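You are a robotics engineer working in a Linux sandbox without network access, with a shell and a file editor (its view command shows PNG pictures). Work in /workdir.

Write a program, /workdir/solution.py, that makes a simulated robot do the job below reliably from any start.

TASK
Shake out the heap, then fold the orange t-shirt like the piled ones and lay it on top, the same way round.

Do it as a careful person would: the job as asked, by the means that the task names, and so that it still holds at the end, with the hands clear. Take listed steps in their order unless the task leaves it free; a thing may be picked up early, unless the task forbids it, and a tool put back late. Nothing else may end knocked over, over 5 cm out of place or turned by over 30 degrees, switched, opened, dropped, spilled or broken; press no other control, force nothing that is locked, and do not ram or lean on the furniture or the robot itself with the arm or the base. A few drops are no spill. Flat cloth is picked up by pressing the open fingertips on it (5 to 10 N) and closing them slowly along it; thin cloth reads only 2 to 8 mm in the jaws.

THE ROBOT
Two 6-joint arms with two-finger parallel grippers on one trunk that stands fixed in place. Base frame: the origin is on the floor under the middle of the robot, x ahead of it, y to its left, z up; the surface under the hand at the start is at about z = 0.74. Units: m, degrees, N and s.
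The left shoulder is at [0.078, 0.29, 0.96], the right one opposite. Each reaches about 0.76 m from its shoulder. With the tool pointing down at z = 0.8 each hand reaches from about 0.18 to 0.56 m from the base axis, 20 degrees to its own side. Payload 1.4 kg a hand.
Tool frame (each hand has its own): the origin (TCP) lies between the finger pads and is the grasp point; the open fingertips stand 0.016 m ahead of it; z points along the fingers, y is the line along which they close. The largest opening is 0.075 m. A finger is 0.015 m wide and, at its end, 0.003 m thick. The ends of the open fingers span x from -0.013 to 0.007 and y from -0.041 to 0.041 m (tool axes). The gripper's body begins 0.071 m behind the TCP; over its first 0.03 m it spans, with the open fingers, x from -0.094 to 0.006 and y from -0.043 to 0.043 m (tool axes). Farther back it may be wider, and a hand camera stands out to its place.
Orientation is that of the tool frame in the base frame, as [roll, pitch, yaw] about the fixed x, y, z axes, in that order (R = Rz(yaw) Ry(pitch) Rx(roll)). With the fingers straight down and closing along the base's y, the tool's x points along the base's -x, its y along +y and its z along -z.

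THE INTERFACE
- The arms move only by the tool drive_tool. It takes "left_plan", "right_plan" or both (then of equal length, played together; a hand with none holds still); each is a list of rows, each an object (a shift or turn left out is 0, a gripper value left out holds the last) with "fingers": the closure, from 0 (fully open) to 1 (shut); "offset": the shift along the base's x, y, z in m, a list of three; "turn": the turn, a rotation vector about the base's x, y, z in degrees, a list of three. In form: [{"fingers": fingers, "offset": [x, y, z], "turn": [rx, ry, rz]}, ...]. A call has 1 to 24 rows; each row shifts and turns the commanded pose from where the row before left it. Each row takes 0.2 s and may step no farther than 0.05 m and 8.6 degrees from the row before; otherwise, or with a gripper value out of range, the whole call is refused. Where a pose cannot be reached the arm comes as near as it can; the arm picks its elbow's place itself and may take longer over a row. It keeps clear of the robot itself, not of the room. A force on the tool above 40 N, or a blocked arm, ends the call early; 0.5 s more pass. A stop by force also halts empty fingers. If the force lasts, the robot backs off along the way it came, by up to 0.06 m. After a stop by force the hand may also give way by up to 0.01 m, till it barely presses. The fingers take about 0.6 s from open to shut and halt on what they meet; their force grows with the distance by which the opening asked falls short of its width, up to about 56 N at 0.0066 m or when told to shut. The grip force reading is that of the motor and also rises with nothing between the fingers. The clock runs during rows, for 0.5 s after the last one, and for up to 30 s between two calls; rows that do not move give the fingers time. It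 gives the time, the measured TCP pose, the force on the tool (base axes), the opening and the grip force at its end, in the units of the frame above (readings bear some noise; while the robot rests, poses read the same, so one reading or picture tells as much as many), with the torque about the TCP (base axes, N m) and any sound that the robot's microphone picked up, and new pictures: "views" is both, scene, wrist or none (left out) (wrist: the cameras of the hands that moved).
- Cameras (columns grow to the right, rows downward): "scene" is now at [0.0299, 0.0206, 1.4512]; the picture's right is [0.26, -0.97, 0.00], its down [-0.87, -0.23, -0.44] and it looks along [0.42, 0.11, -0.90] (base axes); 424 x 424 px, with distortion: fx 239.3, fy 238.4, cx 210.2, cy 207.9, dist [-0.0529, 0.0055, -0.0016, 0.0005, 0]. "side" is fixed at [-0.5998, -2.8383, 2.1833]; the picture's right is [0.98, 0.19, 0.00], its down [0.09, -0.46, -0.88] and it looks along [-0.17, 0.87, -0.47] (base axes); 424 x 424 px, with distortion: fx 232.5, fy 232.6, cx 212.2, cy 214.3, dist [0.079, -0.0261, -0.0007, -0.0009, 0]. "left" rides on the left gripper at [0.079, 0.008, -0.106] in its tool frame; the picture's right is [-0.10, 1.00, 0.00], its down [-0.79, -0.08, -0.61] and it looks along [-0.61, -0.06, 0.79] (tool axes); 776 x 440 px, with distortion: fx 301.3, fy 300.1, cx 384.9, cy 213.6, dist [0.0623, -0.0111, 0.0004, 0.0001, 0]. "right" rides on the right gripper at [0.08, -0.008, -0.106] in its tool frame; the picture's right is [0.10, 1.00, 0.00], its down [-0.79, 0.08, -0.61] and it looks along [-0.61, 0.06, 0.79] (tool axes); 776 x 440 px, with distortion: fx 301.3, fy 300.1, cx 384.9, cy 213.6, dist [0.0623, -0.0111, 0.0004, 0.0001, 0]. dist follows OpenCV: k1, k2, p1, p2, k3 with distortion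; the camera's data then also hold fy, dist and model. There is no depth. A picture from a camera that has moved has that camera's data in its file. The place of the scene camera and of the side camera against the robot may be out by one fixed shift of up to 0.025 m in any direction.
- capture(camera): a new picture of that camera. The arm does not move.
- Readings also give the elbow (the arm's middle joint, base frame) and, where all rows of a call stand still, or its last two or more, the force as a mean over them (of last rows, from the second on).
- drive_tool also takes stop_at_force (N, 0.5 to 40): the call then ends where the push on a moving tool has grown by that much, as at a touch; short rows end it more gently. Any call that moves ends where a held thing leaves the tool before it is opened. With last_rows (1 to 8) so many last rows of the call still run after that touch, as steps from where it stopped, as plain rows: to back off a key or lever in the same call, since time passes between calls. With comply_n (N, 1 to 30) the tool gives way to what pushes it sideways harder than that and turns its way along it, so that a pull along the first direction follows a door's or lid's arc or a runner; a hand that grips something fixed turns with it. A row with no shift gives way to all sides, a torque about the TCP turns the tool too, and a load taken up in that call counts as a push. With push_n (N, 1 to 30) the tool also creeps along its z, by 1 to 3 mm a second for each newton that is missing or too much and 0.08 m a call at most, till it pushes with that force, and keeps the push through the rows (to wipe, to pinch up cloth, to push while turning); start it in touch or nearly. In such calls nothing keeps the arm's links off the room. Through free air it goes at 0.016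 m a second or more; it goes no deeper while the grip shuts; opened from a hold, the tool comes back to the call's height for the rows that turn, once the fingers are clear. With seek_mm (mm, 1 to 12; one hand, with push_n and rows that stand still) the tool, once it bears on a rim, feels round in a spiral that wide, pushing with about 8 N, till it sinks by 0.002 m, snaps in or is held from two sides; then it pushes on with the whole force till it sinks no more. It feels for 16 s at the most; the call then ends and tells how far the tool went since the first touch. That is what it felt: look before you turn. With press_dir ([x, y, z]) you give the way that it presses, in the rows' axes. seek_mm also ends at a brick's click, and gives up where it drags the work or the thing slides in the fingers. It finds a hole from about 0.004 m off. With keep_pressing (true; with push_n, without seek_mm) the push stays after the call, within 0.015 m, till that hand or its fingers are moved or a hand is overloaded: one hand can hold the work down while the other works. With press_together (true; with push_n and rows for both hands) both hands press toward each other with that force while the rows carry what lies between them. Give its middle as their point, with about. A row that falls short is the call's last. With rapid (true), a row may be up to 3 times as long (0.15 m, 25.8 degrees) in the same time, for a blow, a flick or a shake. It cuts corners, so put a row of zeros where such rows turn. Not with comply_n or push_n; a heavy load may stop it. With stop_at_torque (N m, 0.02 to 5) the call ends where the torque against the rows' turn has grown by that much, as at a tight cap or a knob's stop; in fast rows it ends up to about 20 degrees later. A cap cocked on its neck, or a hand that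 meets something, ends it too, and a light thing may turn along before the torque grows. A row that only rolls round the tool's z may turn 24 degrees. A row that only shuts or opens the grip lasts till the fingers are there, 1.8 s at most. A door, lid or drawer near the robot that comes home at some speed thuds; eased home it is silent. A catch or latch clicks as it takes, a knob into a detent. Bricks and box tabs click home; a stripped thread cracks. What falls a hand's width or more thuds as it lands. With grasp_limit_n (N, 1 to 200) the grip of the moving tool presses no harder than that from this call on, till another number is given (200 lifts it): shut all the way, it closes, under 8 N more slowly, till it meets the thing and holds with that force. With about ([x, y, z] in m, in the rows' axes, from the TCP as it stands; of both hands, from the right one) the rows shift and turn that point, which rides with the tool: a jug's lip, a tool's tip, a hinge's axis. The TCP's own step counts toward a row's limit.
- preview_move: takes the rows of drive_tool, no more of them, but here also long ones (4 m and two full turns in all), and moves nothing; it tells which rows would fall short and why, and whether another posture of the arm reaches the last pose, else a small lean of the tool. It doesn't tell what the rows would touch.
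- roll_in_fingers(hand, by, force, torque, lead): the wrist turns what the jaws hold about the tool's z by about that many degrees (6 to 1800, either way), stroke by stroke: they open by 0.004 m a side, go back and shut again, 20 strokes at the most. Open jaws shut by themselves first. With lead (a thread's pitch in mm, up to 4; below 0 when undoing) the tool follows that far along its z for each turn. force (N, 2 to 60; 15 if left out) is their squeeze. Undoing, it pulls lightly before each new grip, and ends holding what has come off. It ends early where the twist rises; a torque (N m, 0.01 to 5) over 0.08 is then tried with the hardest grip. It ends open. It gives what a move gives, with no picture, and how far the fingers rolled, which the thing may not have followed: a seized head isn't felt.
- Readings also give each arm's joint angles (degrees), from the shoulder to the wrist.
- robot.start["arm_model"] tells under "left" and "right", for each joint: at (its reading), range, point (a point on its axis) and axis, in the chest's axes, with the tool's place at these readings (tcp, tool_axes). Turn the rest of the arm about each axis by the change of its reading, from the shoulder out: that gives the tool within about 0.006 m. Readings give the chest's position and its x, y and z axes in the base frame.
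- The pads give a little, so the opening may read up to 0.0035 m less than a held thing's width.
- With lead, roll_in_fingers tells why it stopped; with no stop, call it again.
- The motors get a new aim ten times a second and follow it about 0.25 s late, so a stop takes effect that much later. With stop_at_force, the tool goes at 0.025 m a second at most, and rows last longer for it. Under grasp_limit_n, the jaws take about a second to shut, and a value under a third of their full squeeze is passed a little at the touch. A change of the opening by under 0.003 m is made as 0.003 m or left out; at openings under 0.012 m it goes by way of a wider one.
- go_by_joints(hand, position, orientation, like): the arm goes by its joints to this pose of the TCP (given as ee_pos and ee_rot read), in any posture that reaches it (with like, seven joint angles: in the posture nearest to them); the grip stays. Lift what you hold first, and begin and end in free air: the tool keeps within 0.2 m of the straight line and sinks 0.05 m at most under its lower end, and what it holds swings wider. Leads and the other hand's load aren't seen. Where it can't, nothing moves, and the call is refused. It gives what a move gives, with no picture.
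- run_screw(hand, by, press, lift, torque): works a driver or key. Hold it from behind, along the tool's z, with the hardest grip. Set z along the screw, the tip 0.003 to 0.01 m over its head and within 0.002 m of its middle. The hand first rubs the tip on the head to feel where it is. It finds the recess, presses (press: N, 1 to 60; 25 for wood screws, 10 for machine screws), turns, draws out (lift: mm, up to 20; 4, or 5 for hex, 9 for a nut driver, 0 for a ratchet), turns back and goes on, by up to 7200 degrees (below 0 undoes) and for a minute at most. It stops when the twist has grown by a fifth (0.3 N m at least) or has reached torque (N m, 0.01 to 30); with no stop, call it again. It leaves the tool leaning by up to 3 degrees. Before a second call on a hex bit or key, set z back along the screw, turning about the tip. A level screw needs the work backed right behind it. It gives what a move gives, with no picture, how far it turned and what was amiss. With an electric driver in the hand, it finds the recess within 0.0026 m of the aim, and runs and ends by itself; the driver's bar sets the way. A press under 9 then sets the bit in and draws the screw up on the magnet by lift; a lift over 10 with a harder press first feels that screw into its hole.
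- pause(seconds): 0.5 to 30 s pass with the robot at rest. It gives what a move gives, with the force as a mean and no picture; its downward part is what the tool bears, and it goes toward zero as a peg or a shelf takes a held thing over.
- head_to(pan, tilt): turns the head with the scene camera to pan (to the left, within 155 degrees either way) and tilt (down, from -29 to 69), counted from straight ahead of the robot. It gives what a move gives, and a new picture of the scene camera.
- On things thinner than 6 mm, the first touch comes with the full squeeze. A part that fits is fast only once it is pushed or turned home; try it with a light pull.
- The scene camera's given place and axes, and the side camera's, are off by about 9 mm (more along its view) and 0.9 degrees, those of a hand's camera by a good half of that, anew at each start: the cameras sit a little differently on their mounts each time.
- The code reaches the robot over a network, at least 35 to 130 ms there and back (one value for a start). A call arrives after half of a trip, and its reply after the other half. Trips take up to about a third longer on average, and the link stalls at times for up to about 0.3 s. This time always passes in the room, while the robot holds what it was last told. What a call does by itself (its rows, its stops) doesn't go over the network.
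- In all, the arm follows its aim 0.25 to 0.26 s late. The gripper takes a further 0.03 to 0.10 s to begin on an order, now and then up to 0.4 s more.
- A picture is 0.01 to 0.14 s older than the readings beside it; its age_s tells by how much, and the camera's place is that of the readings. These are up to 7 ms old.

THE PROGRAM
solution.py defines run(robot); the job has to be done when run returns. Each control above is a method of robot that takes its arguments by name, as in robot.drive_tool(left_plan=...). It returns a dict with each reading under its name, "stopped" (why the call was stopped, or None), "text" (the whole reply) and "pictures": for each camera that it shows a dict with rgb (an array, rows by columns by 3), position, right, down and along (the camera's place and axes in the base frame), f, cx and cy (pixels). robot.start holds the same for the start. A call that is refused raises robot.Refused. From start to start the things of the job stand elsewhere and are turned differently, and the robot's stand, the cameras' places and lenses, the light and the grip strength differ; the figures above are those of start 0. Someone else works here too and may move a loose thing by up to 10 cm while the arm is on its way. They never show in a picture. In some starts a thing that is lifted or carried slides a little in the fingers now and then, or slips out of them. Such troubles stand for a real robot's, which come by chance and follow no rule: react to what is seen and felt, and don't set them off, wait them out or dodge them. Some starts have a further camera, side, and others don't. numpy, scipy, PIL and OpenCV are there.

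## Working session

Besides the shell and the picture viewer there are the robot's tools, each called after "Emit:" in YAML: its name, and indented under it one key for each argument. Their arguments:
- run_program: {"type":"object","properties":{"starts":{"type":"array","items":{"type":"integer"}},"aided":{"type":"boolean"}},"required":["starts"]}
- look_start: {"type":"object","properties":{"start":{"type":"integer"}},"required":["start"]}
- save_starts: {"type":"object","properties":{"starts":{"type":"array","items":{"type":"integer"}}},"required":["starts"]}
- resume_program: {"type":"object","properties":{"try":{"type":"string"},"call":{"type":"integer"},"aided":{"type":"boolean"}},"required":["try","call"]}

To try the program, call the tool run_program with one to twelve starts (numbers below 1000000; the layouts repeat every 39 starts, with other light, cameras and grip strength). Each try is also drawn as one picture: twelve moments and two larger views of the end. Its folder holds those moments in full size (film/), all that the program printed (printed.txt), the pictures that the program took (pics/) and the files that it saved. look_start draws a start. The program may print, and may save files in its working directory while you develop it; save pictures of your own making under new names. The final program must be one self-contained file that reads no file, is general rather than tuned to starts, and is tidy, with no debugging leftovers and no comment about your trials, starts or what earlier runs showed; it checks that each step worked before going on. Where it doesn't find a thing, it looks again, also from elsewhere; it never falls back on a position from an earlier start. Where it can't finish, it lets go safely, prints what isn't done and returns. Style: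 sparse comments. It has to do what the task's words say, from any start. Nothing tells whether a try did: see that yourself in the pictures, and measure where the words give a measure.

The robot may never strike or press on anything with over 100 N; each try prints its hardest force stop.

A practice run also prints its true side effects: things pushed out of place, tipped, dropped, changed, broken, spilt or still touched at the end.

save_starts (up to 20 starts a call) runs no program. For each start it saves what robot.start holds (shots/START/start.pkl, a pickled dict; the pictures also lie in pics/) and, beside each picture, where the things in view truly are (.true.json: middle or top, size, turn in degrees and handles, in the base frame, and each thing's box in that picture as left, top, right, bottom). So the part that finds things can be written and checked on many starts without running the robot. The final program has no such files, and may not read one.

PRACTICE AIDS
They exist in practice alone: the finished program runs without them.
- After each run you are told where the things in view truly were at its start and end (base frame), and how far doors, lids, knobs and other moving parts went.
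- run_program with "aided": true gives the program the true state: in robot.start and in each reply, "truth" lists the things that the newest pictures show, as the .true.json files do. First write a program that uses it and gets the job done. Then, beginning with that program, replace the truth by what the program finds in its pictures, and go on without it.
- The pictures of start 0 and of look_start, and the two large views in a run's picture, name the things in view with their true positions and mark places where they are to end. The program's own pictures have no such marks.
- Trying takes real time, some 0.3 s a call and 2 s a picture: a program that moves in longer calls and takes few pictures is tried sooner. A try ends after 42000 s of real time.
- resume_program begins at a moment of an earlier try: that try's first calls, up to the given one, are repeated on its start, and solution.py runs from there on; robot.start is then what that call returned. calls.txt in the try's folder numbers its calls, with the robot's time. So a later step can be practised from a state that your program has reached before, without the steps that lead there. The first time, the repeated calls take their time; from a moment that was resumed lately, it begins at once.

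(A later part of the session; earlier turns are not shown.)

```bash
cd /workdir && ls dev && wc -l dev/*.py && cat dev/p1_base.py dev/p2_arm.py
```

```text
cl.py
dry.py
e1.py
e10.py
e11.py
e12.py
e13.py
e2.py
e3.py
e4.py
e5.py
e6.py
e7.py
e8.py
e9.py
fitc.py
fitc2.py
fitk.py
kin.py
lib0.py
lib1.py
lib2.py
mont.py
p1_base.py
p2_arm.py
p3_see.py
seq.py
sm.py
tops.py
tpl.py
vis.py
wfit.py
   10 dev/cl.py
   31 dev/dry.py
   20 dev/e1.py
   45 dev/e10.py
   51 dev/e11.py
   40 dev/e12.py
   46 dev/e13.py
   11 dev/e2.py
   22 dev/e3.py
   44 dev/e4.py
   29 dev/e5.py
   24 dev/e6.py
   41 dev/e7.py
   43 dev/e8.py
   55 dev/e9.py
   22 dev/fitc.py
   19 dev/fitc2.py
   14 dev/fitk.py
   50 dev/kin.py
   51 dev/lib0.py
  124 dev/lib1.py
  138 dev/lib2.py
   10 dev/mont.py
   70 dev/p1_base.py
  223 dev/p2_arm.py
  220 dev/p3_see.py
   10 dev/seq.py
   13 dev/sm.py
    9 dev/tops.py
   37 dev/tpl.py
   28 dev/vis.py
   68 dev/wfit.py
 1618 total
"""Shakes out the orange t-shirt, folds it like the piled ones and lays it on their pile."""
import copy

import cv2
import numpy as np
from scipy.ndimage import binary_fill_holes
from scipy.optimize import least_squares
from scipy.spatial.transform import Rotation

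HANDS = ('left', 'right')
SIDE = {'left': 1, 'right': -1}
UP = np.array([0., 0., 1.])
TABLE = 0.74
PILE_TOP = 0.804
TIP = 0.016


class Failed(Exception):
    """A step did not work."""


def vec(*values):
    return np.array(values, float)


def dot(a, b):
    return (a * b).sum(-1, keepdims=True)


def unit(degrees):
    return vec(np.cos(np.radians(degrees)), np.sin(np.radians(degrees)), 0)


def turn(degrees):
    return Rotation.from_rotvec(np.array(degrees, float), degrees=True).as_matrix()


def turn_between(start, end):
    return Rotation.from_matrix(end @ start.T).as_rotvec(degrees=True)


def facing(heading, lean=0, tilt=0):
    """Fingers down, closing across the heading; lean swings them ahead, tilt to the left."""
    return turn([0, 0, heading]) @ turn([tilt, 0, 0]) @ turn([0, -lean, 0]) @ np.diag([-1., 1, -1])


class Frame:
    """A place on the table, with its first axis toward the collar and its second to the left."""

    def __init__(self, x, y, angle):
        self.x, self.y, self.angle = x, y, angle
        self.axes = np.array([unit(angle), unit(angle + 90), UP])

    def __call__(self, along, across, z=0.):
        return self.world(vec(along, across, z))

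    def world(self, points):
        return vec(self.x, self.y, 0) + points @ self.axes

    def local(self, points):
        return (points - vec(self.x, self.y, 0)) @ self.axes.T

    def moved(self, along=0., across=0., angle=0.):
        return Frame(*self(along, across)[:2], self.angle + angle)

    def toward(self, other, share):
        return Frame(*(a + (b - a) * share for a, b in
                       ((self.x, other.x), (self.y, other.y), (self.angle, other.angle))))


# ---------------------------------------------------------------- arms

LINKS = (0.264, 0.2522, 0.0739, 0.1825)
KINK = 13.75
JOINT_LOW, JOINT_HIGH = vec(-150, -84, 30, -83, -70, -112), vec(150, 114, 165, 83, 70, 112)
STIFFNESS = vec(80, 78, 80, 15, 12, 12)
RADII = vec(.05, .04, .04, .04, .045, .035, .04, .035, .04, .05, .03, .025)
BULKY = [-4, -3, -1]
TRUNK_FRONT, TRUNK_TOP = 0.175, 0.865
LEEWAY = np.array([(lean, tilt, yaw) for lean in range(-40, 41, 5) for tilt in range(-45, 46, 9)
                   for yaw in range(-30, 31, 10)], float)


class Posture:
    """Joints and covering balls of an arm with its fingertips at tip; takes many attitudes at once."""

    def __init__(self, hand, tip, attitude):
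        x, z = attitude[..., 0], attitude[..., 2]
        base = vec(.06, .3 * SIDE[hand], .96)
        wrist = tip - LINKS[3] * z - .044 * x
        out = (wrist - base) * vec(1, 1, 0)
        out /= np.sqrt(dot(out, out))
        across = np.cross(UP, out)
        last = z - across * dot(z, across)
        last /= np.sqrt(dot(last, last))
        normal = np.cross(last, across)
        shoulder, knuckle = base + .02 * out, wrist - LINKS[2] * last
        span = np.sqrt(dot(knuckle - shoulder, knuckle - shoulder))

        def pitch(v):
            return np.arctan2(dot(v, out), v[..., 2:]) % (2 * np.pi)

        bend = (LINKS[0] ** 2 + span ** 2 - LINKS[1] ** 2) / (2 * LINKS[0] * span)
        upper = pitch(knuckle - shoulder) - np.arccos(np.clip(bend, -1, 1))
        elbow = shoulder + LINKS[0] * (out * np.sin(upper) + UP * np.cos(upper))
        fore = pitch(knuckle - elbow)
        self.joints = vec(0, 0, KINK, -KINK, 0, 0) + np.degrees(np.concatenate(
            [np.arctan2(out[..., 1:2], out[..., :1]), upper, fore - upper, pitch(last) - fore,
             np.arcsin(dot(z, across)), np.arctan2(dot(np.cross(x, normal), z), -dot(normal, x))], -1))
        self.slack = (np.minimum(self.joints - JOINT_LOW, JOINT_HIGH - self.joints).min(-1)
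                      - 1e3 * np.maximum(span[..., 0] - LINKS[0] - LINKS[1], 0))
        self.balls = np.stack([elbow + (knuckle - elbow) * t for t in (0, .25, .5, .75, 1)] + [
            wrist + .04 * normal, wrist + .07 * normal, wrist + .035 * z, tip - .13 * z - .044 * x,
            tip - .11 * z - .05 * x, tip - .05 * z, tip - .122 * z + .08 * x], -2)
        self.pivots = [base, shoulder, elbow, knuckle, wrist, wrist]
        self.hinges = [UP, across, across, across, normal, z]


def pose_of(hand, joints):
    out, across = unit(joints[0]), unit(joints[0] + 90)
    upper, fore, last = (out * np.sin(a) + UP * np.cos(a) for a in
                         np.radians(np.cumsum(joints[1:4]) - vec(0, KINK, 0)))
    z = last * np.cos(np.radians(joints[4])) + across * np.sin(np.radians(joints[4]))
    x = turn(z * joints[5]) @ np.cross(across, last)
    wrist = vec(.06, .3 * SIDE[hand], .96) + .02 * out + vec(*LINKS[:3]) @ np.array([upper, fore, last])
    return wrist + LINKS[3] * z + .044 * x, np.column_stack([x, np.cross(z, x), z])


def pressing(hand, tip, attitude, force):
    """The command under which the soft joints press the fingertips down at tip with that force."""
    arm = Posture(hand, tip, attitude)
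    hinges = np.array(arm.hinges)
    levers = np.cross(hinges, tip - np.array(arm.pivots))
    give = levers @ (-force * UP) / STIFFNESS
    return tip + give @ levers, turn(np.degrees(give @ hinges)) @ attitude


def gaps(left, right):
    apart = np.linalg.norm(left[:, None, :, None] - right[None, :, None], axis=-1)
    return (apart - RADII[:, None] - RADII).min((2, 3))


def attitudes(hand, tip, wish, level, pile):
    """The least costly attitudes near the wished one, with their costs and covering balls."""
    leeway = LEEWAY[LEEWAY[:, 1] == 0] if level else LEEWAY
    options = (turn(np.outer(leeway[:, 2], UP)) @ wish @ turn(np.outer(leeway[:, 0], [0, -1, 0]))
               @ turn(np.outer(leeway[:, 1], [1, 0, 0])))
    arm = Posture(hand, tip, options)
    bulky = arm.balls[:, BULKY]
    ground = TABLE + .01
    if pile is not None:
        ground = np.where(np.linalg.norm(pile.local(bulky)[..., :2], axis=-1) < .14, PILE_TOP + .01, ground)
    above = (bulky[..., 2] - RADII[BULKY] - ground).min(1)
    off_trunk = (np.hypot(np.maximum(arm.balls[:, 5:, 0] - TRUNK_FRONT, 0),
                          np.maximum(arm.balls[:, 5:, 2] - TRUNK_TOP, 0)) - RADII[5:]).min(1)
    cost = (leeway ** 2 @ vec(1, 1, 4 if level else 2) + 1e3 * np.maximum(2 - arm.slack, 0)
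            + 1e6 * np.maximum(-np.minimum(above, off_trunk), 0))
    best = np.argsort(cost)[:150]
    return cost[best], options[best], arm.balls[best]


def arrange(wish, level=False, pile=None):
    """Keeps the fingertips where wished and turns the hands so that both arms get there."""
    options = [attitudes(hand, *wish[hand], level, pile) for hand in wish]
    picks = [0]
    if len(wish) == 2:
        (cost_a, _, balls_a), (cost_b, _, balls_b) = options
        total = cost_a[:, None] + cost_b + 2e5 * np.maximum(.04 - gaps(balls_a, balls_b), 0)
        picks = np.unravel_index(total.argmin(), total.shape)
    return {hand: (wish[hand][0], option[1][i]) for hand, option, i in zip(wish, options, picks)}


def shifted(poses, offset):
    return {hand: (tip + (offset[hand] if isinstance(offset, dict) else offset), attitude)
            for hand, (tip, attitude) in poses.items()}


class Arms:
    """Moves the hands by poses: {hand: (fingertip position, attitude)}."""

    PARKED = {'left': (vec(.25, .52, .96), facing(0, 10)), 'right': (vec(.2, -.58, .98), facing(-40))}

    def __init__(self, robot):
        self.robot, self.reading = robot, robot.start
        self.aim = {hand: self.pose(hand) for hand in HANDS}

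    def pose(self, hand):
        attitude = Rotation.from_euler('xyz', self.reading[hand + '_ee_rot'], degrees=True).as_matrix()
        return np.array(self.reading[hand + '_ee_pos']) + TIP * attitude[:, 2], attitude

    def holds(self, hand):
        return .0015 < self.reading[hand + '_finger_gap'] < .02

    def play(self, steps, openings=None, views=None, **options):
        """Runs one row a step and returns how many steps were left undone."""
        for first in range(0, len(steps), 24):
            plans = {hand + '_plan': [] for hand in steps[0]}
            for i, step in enumerate(steps[first:first + 24], first):
                for hand, (tip, attitude) in step.items():
                    tip0, attitude0 = self.aim[hand]
                    row = {'offset': (tip - tip0 - TIP * (attitude - attitude0)[:, 2]).tolist(),
                           'turn': turn_between(attitude0, attitude).tolist()}
                    if openings is not None:
                        row['fingers'] = float(1 - openings[min(i, len(openings) - 1)] / .075)
                    plans[hand + '_plan'].append(row)
                    self.aim[hand] = tip, attitude
            if views and first + 24 >= len(steps):
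                options['views'] = views
            self.reading = self.robot.drive_tool(**plans, **options)
            if self.reading['stopped'] or 'short by' in self.reading['text']:
                self.aim.update({hand: self.pose(hand) for hand in steps[0]})
                return len(steps) - first
        return 0

    def route(self, ways, speed, rate=40):
        keys = [{hand: self.aim[hand] for hand in ways[0]}, *ways]
        turns = [{h: turn_between(a[h][1], b[h][1]) for h in b} for a, b in zip(keys, ways)]
        times = np.cumsum([0] + [
            max(max(np.linalg.norm(b[h][0] - a[h][0]) / speed, np.linalg.norm(t[h]) / rate, 1e-6) for h in b)
            for a, b, t in zip(keys, ways, turns)])
        steps = []
        for now in np.linspace(0, times[-1], int(times[-1] / .2) + 2)[1:]:
            i = min(np.searchsorted(times, now), len(ways)) - 1
            share = (now - times[i]) / (times[i + 1] - times[i])
            steps.append({h: (tip + (ways[i][h][0] - tip) * share, turn(turns[i][h] * share) @ attitude)
                          for h, (tip, attitude) in keys[i].items()})
        return steps

    def go(self, *ways, speed=.2, rest=0, **options):
        steps = self.route(ways, speed)
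        return not self.play(steps + steps[-1:] * rest, **options)

    def travel(self, goal, **options):
        """Goes through free air by even turns of the joints."""
        for _ in range(2):
            ends = {h: (Posture(h, *self.aim[h]).joints, Posture(h, *goal[h]).joints) for h in goal}
            ways = [{h: pose_of(h, a + (b - a) * share) for h, (a, b) in ends.items()}
                    for share in np.linspace(0, 1, 13)[1:-1]]
            if self.go(*ways, goal, speed=.235, **options):
                return
        raise Failed('the hands could not get to their place')

    def park(self, **options):
        self.travel(self.PARKED, **options)

    def carry(self, *ways, speed=.18, **options):
        """Follows the ways with cloth in both hands, and goes on after a mere hitch."""
        for _ in range(3):
            done = self.go(*ways, speed=speed, **options)
            if not all(map(self.holds, HANDS)):
                raise Failed('the shirt slipped out of the fingers')
            if done:
                return
            distance = [sum(np.linalg.norm(way[h][0] - self.aim[h][0]) for h in HANDS) for way in ways]
            ways = ways[min(np.argmin(distance) + 1, len(ways) - 1):]
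        if distance[-1] > .04:
            raise Failed('the hands could not carry the shirt on')

    def press(self, poses, force=6, **options):
        """Lowers the fingertips on to what lies under them and returns the command that presses."""
        poses = dict(poses)
        for _ in range(4):
            aim = {hand: pressing(hand, *pose, force) for hand, pose in poses.items()}
            self.go(aim, speed=.07, rest=2, **options)
            felt = {h: self.reading.get(h + '_mean force', self.reading[h + '_force'])[2] for h in poses}
            wrong = [hand for hand in poses if not force - 1.5 < felt[hand] < force + 8]
            if not wrong:
                break
            for hand in wrong:
                tip, attitude = poses[hand]
                height = self.pose(hand)[0][2] - (.002 if felt[hand] < force else 0)
                poses[hand] = vec(tip[0], tip[1], height), attitude
        return aim

    def pinch(self, poses, inward=0., opening=.045):
        """Presses the open fingertips on the cloth and closes them along it."""
        between = poses['right'][0] - poses['left'][0]
        draw = {hand: between / np.linalg.norm(between) * inward * SIDE[hand] for hand in HANDS}
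        start = shifted(poses, {hand: -draw[hand] for hand in HANDS})
        self.go(shifted(start, UP * .035), openings=[opening])
        aim = self.press(start)
        steps = [shifted(aim, {h: draw[h] * min(1, (i + 1) / 6) + UP * .0015 * (i % 2) for h in HANDS})
                 for i in range(7)]
        self.play(steps, openings=[*np.linspace(opening, .015, 6)[1:], 0])
        return all(map(self.holds, HANDS))

    def let_go(self, hands=HANDS):
        here = {hand: self.aim[hand] for hand in hands}
        self.play([here], openings=[.03])
        back = shifted(here, {hand: -.035 * attitude[:, 2] for hand, (_, attitude) in here.items()})
        self.go(back, shifted(back, UP * .07), speed=.12)
```

```bash
cd /workdir && cat dev/p3_see.py && cat /tmp/c.py
```

```text
# ---------------------------------------------------------------- sight

def outline(corners, z, step=.005):
    """Points along a closed line of (along, across) corners, and the normals on its left."""
    points, normals = [], []
    for a, b in zip(corners, np.roll(corners, -1, 0)):
        length = np.linalg.norm(b - a)
        count = max(1, int(length / step))
        points += [[*(a + (b - a) * (i + .5) / count), z] for i in range(count)]
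        normals += [vec(a[1] - b[1], b[0] - a[0], 0) / length] * count
    return np.array(points), np.array(normals)


def joined(*outlines):
    return tuple(np.vstack(parts) for parts in zip(*outlines))


# The shirt's frame has its origin in the star on the chest.
HEM, NECK = -.219, .125
HALF = [(HEM, .135), (-.015, .135), (-.03, .169), (.045, .216), (.103, .113), (.13, .056), (.141, .047),
        (.129, .025)]
SHIRT = np.array(HALF + [(NECK, 0)] + [(a, -b) for a, b in HALF[::-1]])
STAR = np.array([unit(36 * i)[:2] * (.016 if i % 2 else .04) for i in range(10)])
FOLDED = np.array([(-.083, .062), (-.072, .068), (-.022, .077), (.048, .079), (.066, .075), (.079, .054),
                   (.089, .048), (.083, .03), (.079, 0), (.081, -.02), (.088, -.037), (.078, -.043),
                   (.075, -.062), (.066, -.073), (.05, -.079), (-.064, -.075), (-.077, -.066),
                   (-.083, -.04), (-.087, 0)])
FLAT_EDGES = joined(outline(SHIRT, TABLE + .004), outline(STAR, TABLE + .007))
CHEST_EDGES = joined([part[outline(SHIRT, 0)[0][:, 0] > .1] for part in outline(SHIRT, TABLE + .008)],
                     outline(STAR, TABLE + .018))
PILE_EDGES = outline(FOLDED, PILE_TOP - .01)
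ORANGE, TEAL = 1, -1
CELL = .002
GRID = np.stack(np.meshgrid(np.arange(.13, .75, CELL), np.arange(-.64, .6, CELL), [0.], indexing='ij'),
                -1)[:, :, 0]


class View:
    """A picture with its camera."""

    def __init__(self, picture):
        self.position = np.array(picture['position'], float)
        self.axes = np.array([picture[key] for key in ('right', 'down', 'along')], float).T
        self.focal = vec(picture['f'], picture.get('fy', picture['f']))
        self.centre = vec(picture['cx'], picture['cy'])
        self.lens = picture.get('dist', np.zeros(5))
        self.rgb = cv2.GaussianBlur(picture['rgb'].astype(np.float32), (0, 0), .6) + 3

    def moved(self, change, pivot):
        view, rotation = copy.copy(self), turn(change[3:])
        view.position = pivot + rotation @ (self.position - pivot) + change[:3]
        view.axes = rotation @ self.axes
        return view

    def project(self, points):
        seen = (points - self.position) @ self.axes
        x, y = np.moveaxis(seen[..., :2] / np.maximum(seen[..., 2:], 1e-3), -1, 0)
        k1, k2, p1, p2 = self.lens[:4]
        r = np.minimum(x * x + y * y, 3)
        gain = 1 + k1 * r + k2 * r * r
        return self.centre + self.focal * np.stack([x * gain + 2 * p1 * x * y + p2 * (r + 2 * x * x),
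                                                    y * gain + 2 * p2 * x * y + p1 * (r + 2 * y * y)], -1)

    def sample(self, points):
        pixels = self.project(points).astype(np.float32)
        return cv2.remap(self.rgb, pixels, None, cv2.INTER_LINEAR, borderValue=(np.nan,) * 3)

    def cover(self, colour, z):
        """Over GRID at height z: 1 where the colour shows, -1 where another does, 0 where unseen."""
        rgb = self.sample(GRID + UP * z)
        hue = np.log(rgb[..., 0] / rgb[..., 1])
        return np.nan_to_num(np.sign(hue - .22 if colour == ORANGE else -.37 - hue))

    def edges(self, colour, points, normals, reach):
        """Where the colour ends along each normal: which were found, their pixels, the pixel normals."""
        offsets = np.linspace(-reach, reach, 41)
        rgb = self.sample(points[:, None] + normals[:, None] * offsets[:, None])
        hue = colour * np.log(rgb[..., 0] / rgb[..., 1])
        level = np.where(hue > (.22 if colour == ORANGE else .37), 1, 0)
        width = int(np.clip(.05 / reach, 2, 8))
        crossing = (level[:, :-2 * width] > level[:, 2 * width:]) & np.isfinite(hue[:, 2 * width:])
        chroma = colour * (rgb[..., 0] - rgb[..., 1])
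        drop = np.where(crossing, np.nan_to_num(chroma[:, :-2 * width] - chroma[:, 2 * width:]), 0)
        middle = offsets[width:-width]
        best = middle[(drop * (1 - .5 * np.abs(middle) / reach)).argmax(1)]
        weight = np.maximum(drop, 0) ** 2 * (np.abs(middle - best[:, None]) < .004)
        found = drop.max(1) > 12
        spots = points + normals * ((weight @ middle) / (weight.sum(1) + 1e-9))[:, None]
        pixels = self.project(spots)
        tangent = self.project(spots + np.cross(UP, normals) * 1e-3) - pixels
        return found, pixels[found], (tangent[:, ::-1] * vec(1, -1) / np.sqrt(dot(tangent, tangent)))[found]


def hand_view(picture, tip, attitude, opening):
    """A hand's view, set right on its mount by the fingertips that it shows, with the fingers blanked."""
    view = View(picture)
    ends = tip + np.outer([-1, 1], attitude[:, 1] * (opening / 2 + .0025)) + attitude[:, 0] * .004
    seen = []
    for column, row in view.project(ends).round().astype(int):
        patch = view.rgb[row - 45:row + 45, column - 35:column + 35]
        behind, finger = patch[:8].reshape(-1, 3), patch[-8:].reshape(-1, 3)
        finger = finger[np.argsort(finger.sum(1))[:100]].mean(0)
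        behind = np.median(behind, 0)
        dark = biggest((patch - (behind + finger) / 2) @ (behind - finger) < 0)
        top = dark.any(1).argmax()
        seen.append([column - 35 + np.nonzero(dark[top:top + 3])[1].mean(), row - 45 + top] if top
                    else [np.nan] * 2)
    if np.isfinite(seen).all():
        def misfit(x):
            return np.r_[(view.moved(np.r_[x * .005, 0, 0, 0], tip).project(ends) - seen).ravel(), x]
        fit = least_squares(misfit, np.zeros(3))
        if fit.cost < 15:
            view = view.moved(np.r_[fit.x * .005, 0, 0, 0], tip)
    (left, row), (right, _) = view.project(ends)
    rows, columns = np.indices(view.rgb.shape[:2])
    view.rgb[rows > row - 14 + .8 * np.maximum(np.maximum(left - 15 - columns, columns - right - 15), 0)] = np.nan
    return view


def biggest(mask):
    count, labels, stats, _ = cv2.connectedComponentsWithStats(mask.astype(np.uint8), connectivity=4)
    return labels == 1 + stats[1:, 4].argmax() if count > 1 else mask


def drawn(corners, frame):
    cells = (frame.world(np.c_[corners, np.zeros(len(corners))]) - GRID[0, 0])[:, 1::-1] / CELL
    mask = np.zeros(GRID.shape[:2], np.uint8)
    return cv2.fillPoly(mask, [np.round(cells * 16).astype(np.int32)], 1, shift=4) > 0


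def overlap(a, b):
    return (a & b).sum() / max((a | b).sum(), 1)


def adjust(views, things, reaches=(.02, .012, .008, .006)):
    """Fits cameras and things to the edges seen.

    views: (view, pivot, spread of its six errors); things: (colour, edges, frame).
    """
    def state(x):
        cameras, places = x[:6 * len(views)].reshape(-1, 6), x[6 * len(views):].reshape(-1, 3)
        return ([view.moved(c * spread, pivot) for (view, pivot, spread), c in zip(views, cameras)],
                [frame.moved(*(p * vec(.03, .03, 10))) for (_, _, frame), p in zip(things, places)])

    def misfit(x):
        cameras, frames = state(x)
        return np.concatenate([x] + [
            dot(cameras[i].project(frames[j].world(things[j][1][0][found])) - pixels, normals)[:, 0]
            * 200 / cameras[i].rgb.shape[1] for i, j, (found, pixels, normals) in matches])

    x = np.zeros(6 * len(views) + 3 * len(things))
    for reach in reaches:
        cameras, frames = state(x)
        matches = [(i, j, camera.edges(colour, frames[j].world(points), normals @ frames[j].axes, reach))
                   for i, camera in enumerate(cameras) for j, (colour, (points, normals), _) in enumerate(things)]
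        x = least_squares(misfit, x, loss='soft_l1', xtol=1e-3, max_nfev=12).x
    return state(x)


def locate(view, colour, edges, frame):
    return adjust([(view, view.position, np.zeros(6))], [(colour, edges, frame)])[1][0]


def best_turn(mask, corners, middle):
    angle = max(range(-180, 180, 4), key=lambda a: overlap(mask, drawn(corners, Frame(*middle[:2], a))))
    return Frame(*middle[:2], angle)


def find_pile(view):
    top = biggest(view.cover(TEAL, PILE_TOP - .01) > 0)
    if not .018 < top.sum() * CELL ** 2 < .032:
        return None
    rough = best_turn(top, FOLDED, GRID[top].mean(0))
    fits = [locate(view, TEAL, PILE_EDGES, rough.moved(angle=angle)) for angle in (0, 90, 180, -90)]
    pile = max(fits, key=lambda frame: overlap(top, drawn(FOLDED, frame)))
    return Frame(pile.x, pile.y, (pile.angle + 180) % 360 - 180)


class Shirt:
    """What a view shows of the shirt on the table."""

    def __init__(self, view):
        self.view = view
        cloth = biggest(view.cover(ORANGE, TABLE + .007) > 0)
        self.mask = binary_fill_holes(cloth)
        self.area = self.mask.sum() * CELL ** 2
        star = biggest(self.mask & ~cloth)
        self.star = GRID[star].mean(0) if .0009 < star.sum() * CELL ** 2 < .003 else None

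    def spread(self):
        """Its frame if it lies open with the front up."""
        if self.star is None:
            return None
        frame = locate(self.view, ORANGE, FLAT_EDGES, best_turn(self.mask, SHIRT, self.star))
        return frame if overlap(self.mask, drawn(SHIRT, frame)) > .75 else None

    def reach(self, frame, across, sign):
        """How far the cloth goes toward the collar (sign 1) or the hem (sign -1) on that line."""
        cells = frame.local(GRID[self.mask])
        along = cells[np.abs(cells[:, 1] - across) < .008, 0] * sign
        return sign * np.percentile(along, 99.5) if len(along) else 0.

    def halved(self):
        """Its frame and the place of the fold on its first axis, if it lies in half with the chest up."""
        if self.star is None or not .03 < self.area < .065:
            return None
        rough = best_turn(self.mask, np.c_[np.maximum(SHIRT[:, 0], -.05), np.clip(SHIRT[:, 1], -.17, .17)], self.star)
        frame = locate(self.view, ORANGE, CHEST_EDGES, rough)
        across = np.linspace(-.09, .09, 7)
        slope, fold = np.polyfit(across, [self.reach(frame, a, -1) for a in across], 1)
        return frame, fold, slope


def offset_between(scene, hand, colour, z):
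    """How far the hand's view puts a thing from where the scene's view does."""
    a, b = (view.cover(colour, z).astype(np.float32) for view in (scene, hand))
    score = cv2.matchTemplate(a, b[35:-35, 35:-35], cv2.TM_CCORR)
    return vec(*(35 - np.array(np.unravel_index(score.argmax(), score.shape))) * CELL, 0)


import pickle,glob,time,os
exec(''.join(open(f'/workdir/dev/{n}.py').read() for n in('p1_base','p2_arm','p3_see')))
np.set_printoptions(precision=1,suppress=True,linewidth=200)
for h in HANDS:
    for R in (facing(10,20,15),facing(-60,-20,30)):
        p=vec(.4,.1*SIDE[h],.85); q=Posture(h,p,R).joints; p2,R2=pose_of(h,q); print(q,abs(p2-p).max(),abs(R2-R).max())
def tf(T):
    o=[t for t in T if 'orange' in t['name']][0]; c=np.array(o['own_corners']); hem=c[:2].mean(0); d=o['neck']-hem; a=np.degrees(np.arctan2(d[1],d[0]))
    p=[t for t in T if 'teal' in t['name']][0]
    return Frame(*hem[:2],a).moved(.219),Frame(*p['centre'][:2],p['yaw']+90)
def err(a,b): return vec((a.x-b.x)*1e3,(a.y-b.y)*1e3,a.angle-b.angle)
for f in sorted(glob.glob('/workdir/runs/017*/data.pkl')):
    D=dict(pickle.load(open(f,'rb'))); S,P=tf(D['start']['truth']); t0=time.time()
    sc=View(D['scene']['pictures']['scene']); sh=Shirt(sc); s=sh.spread(); p=find_pile(sc); r=D['low']
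    print(f[-22:-9],'raw',err(s,S),err(p,P),'%.1fs'%(time.time()-t0))
    if len(r['pictures'])<2: continue
    hv={};tips={}
    for h in HANDS:
        R=Rotation.from_euler('xyz',r[h+'_ee_rot'],degrees=True).as_matrix(); tips[h]=np.array(r[h+'_ee_pos'])+TIP*R[:,2]
        hv[h]=hand_view(r['pictures'][h],tips[h],R,r[h+'_finger_gap']); print('    mount',h,(hv[h].position-r['pictures'][h]['position'])@R*1e3)
    o1=offset_between(sc,hv['left'],ORANGE,TABLE+.005); o2=offset_between(sc,hv['right'],TEAL,PILE_TOP-.01)
    sc2=sc.moved(np.r_[(o1+o2)/2,0,0,0],sc.position); s=Shirt(sc2).spread(); p=find_pile(sc2)
    cams,(s,p)=adjust([(sc2,sc2.position,vec(.02,.02,.02,.7,.7,.7))]+[(hv[h],tips[h],vec(.004,.004,.004,3,3,3)) for h in HANDS],[(ORANGE,FLAT_EDGES,s),(TEAL,PILE_EDGES,p)],(.025,.02,.012,.008,.006))
    print('    off',o1*1e3,o2*1e3,'fit',err(s,S),err(p,P),'again',err(Shirt(cams[0]).spread(),S),err(find_pile(cams[0]),P),'%.1fs'%(time.time()-t0))
```

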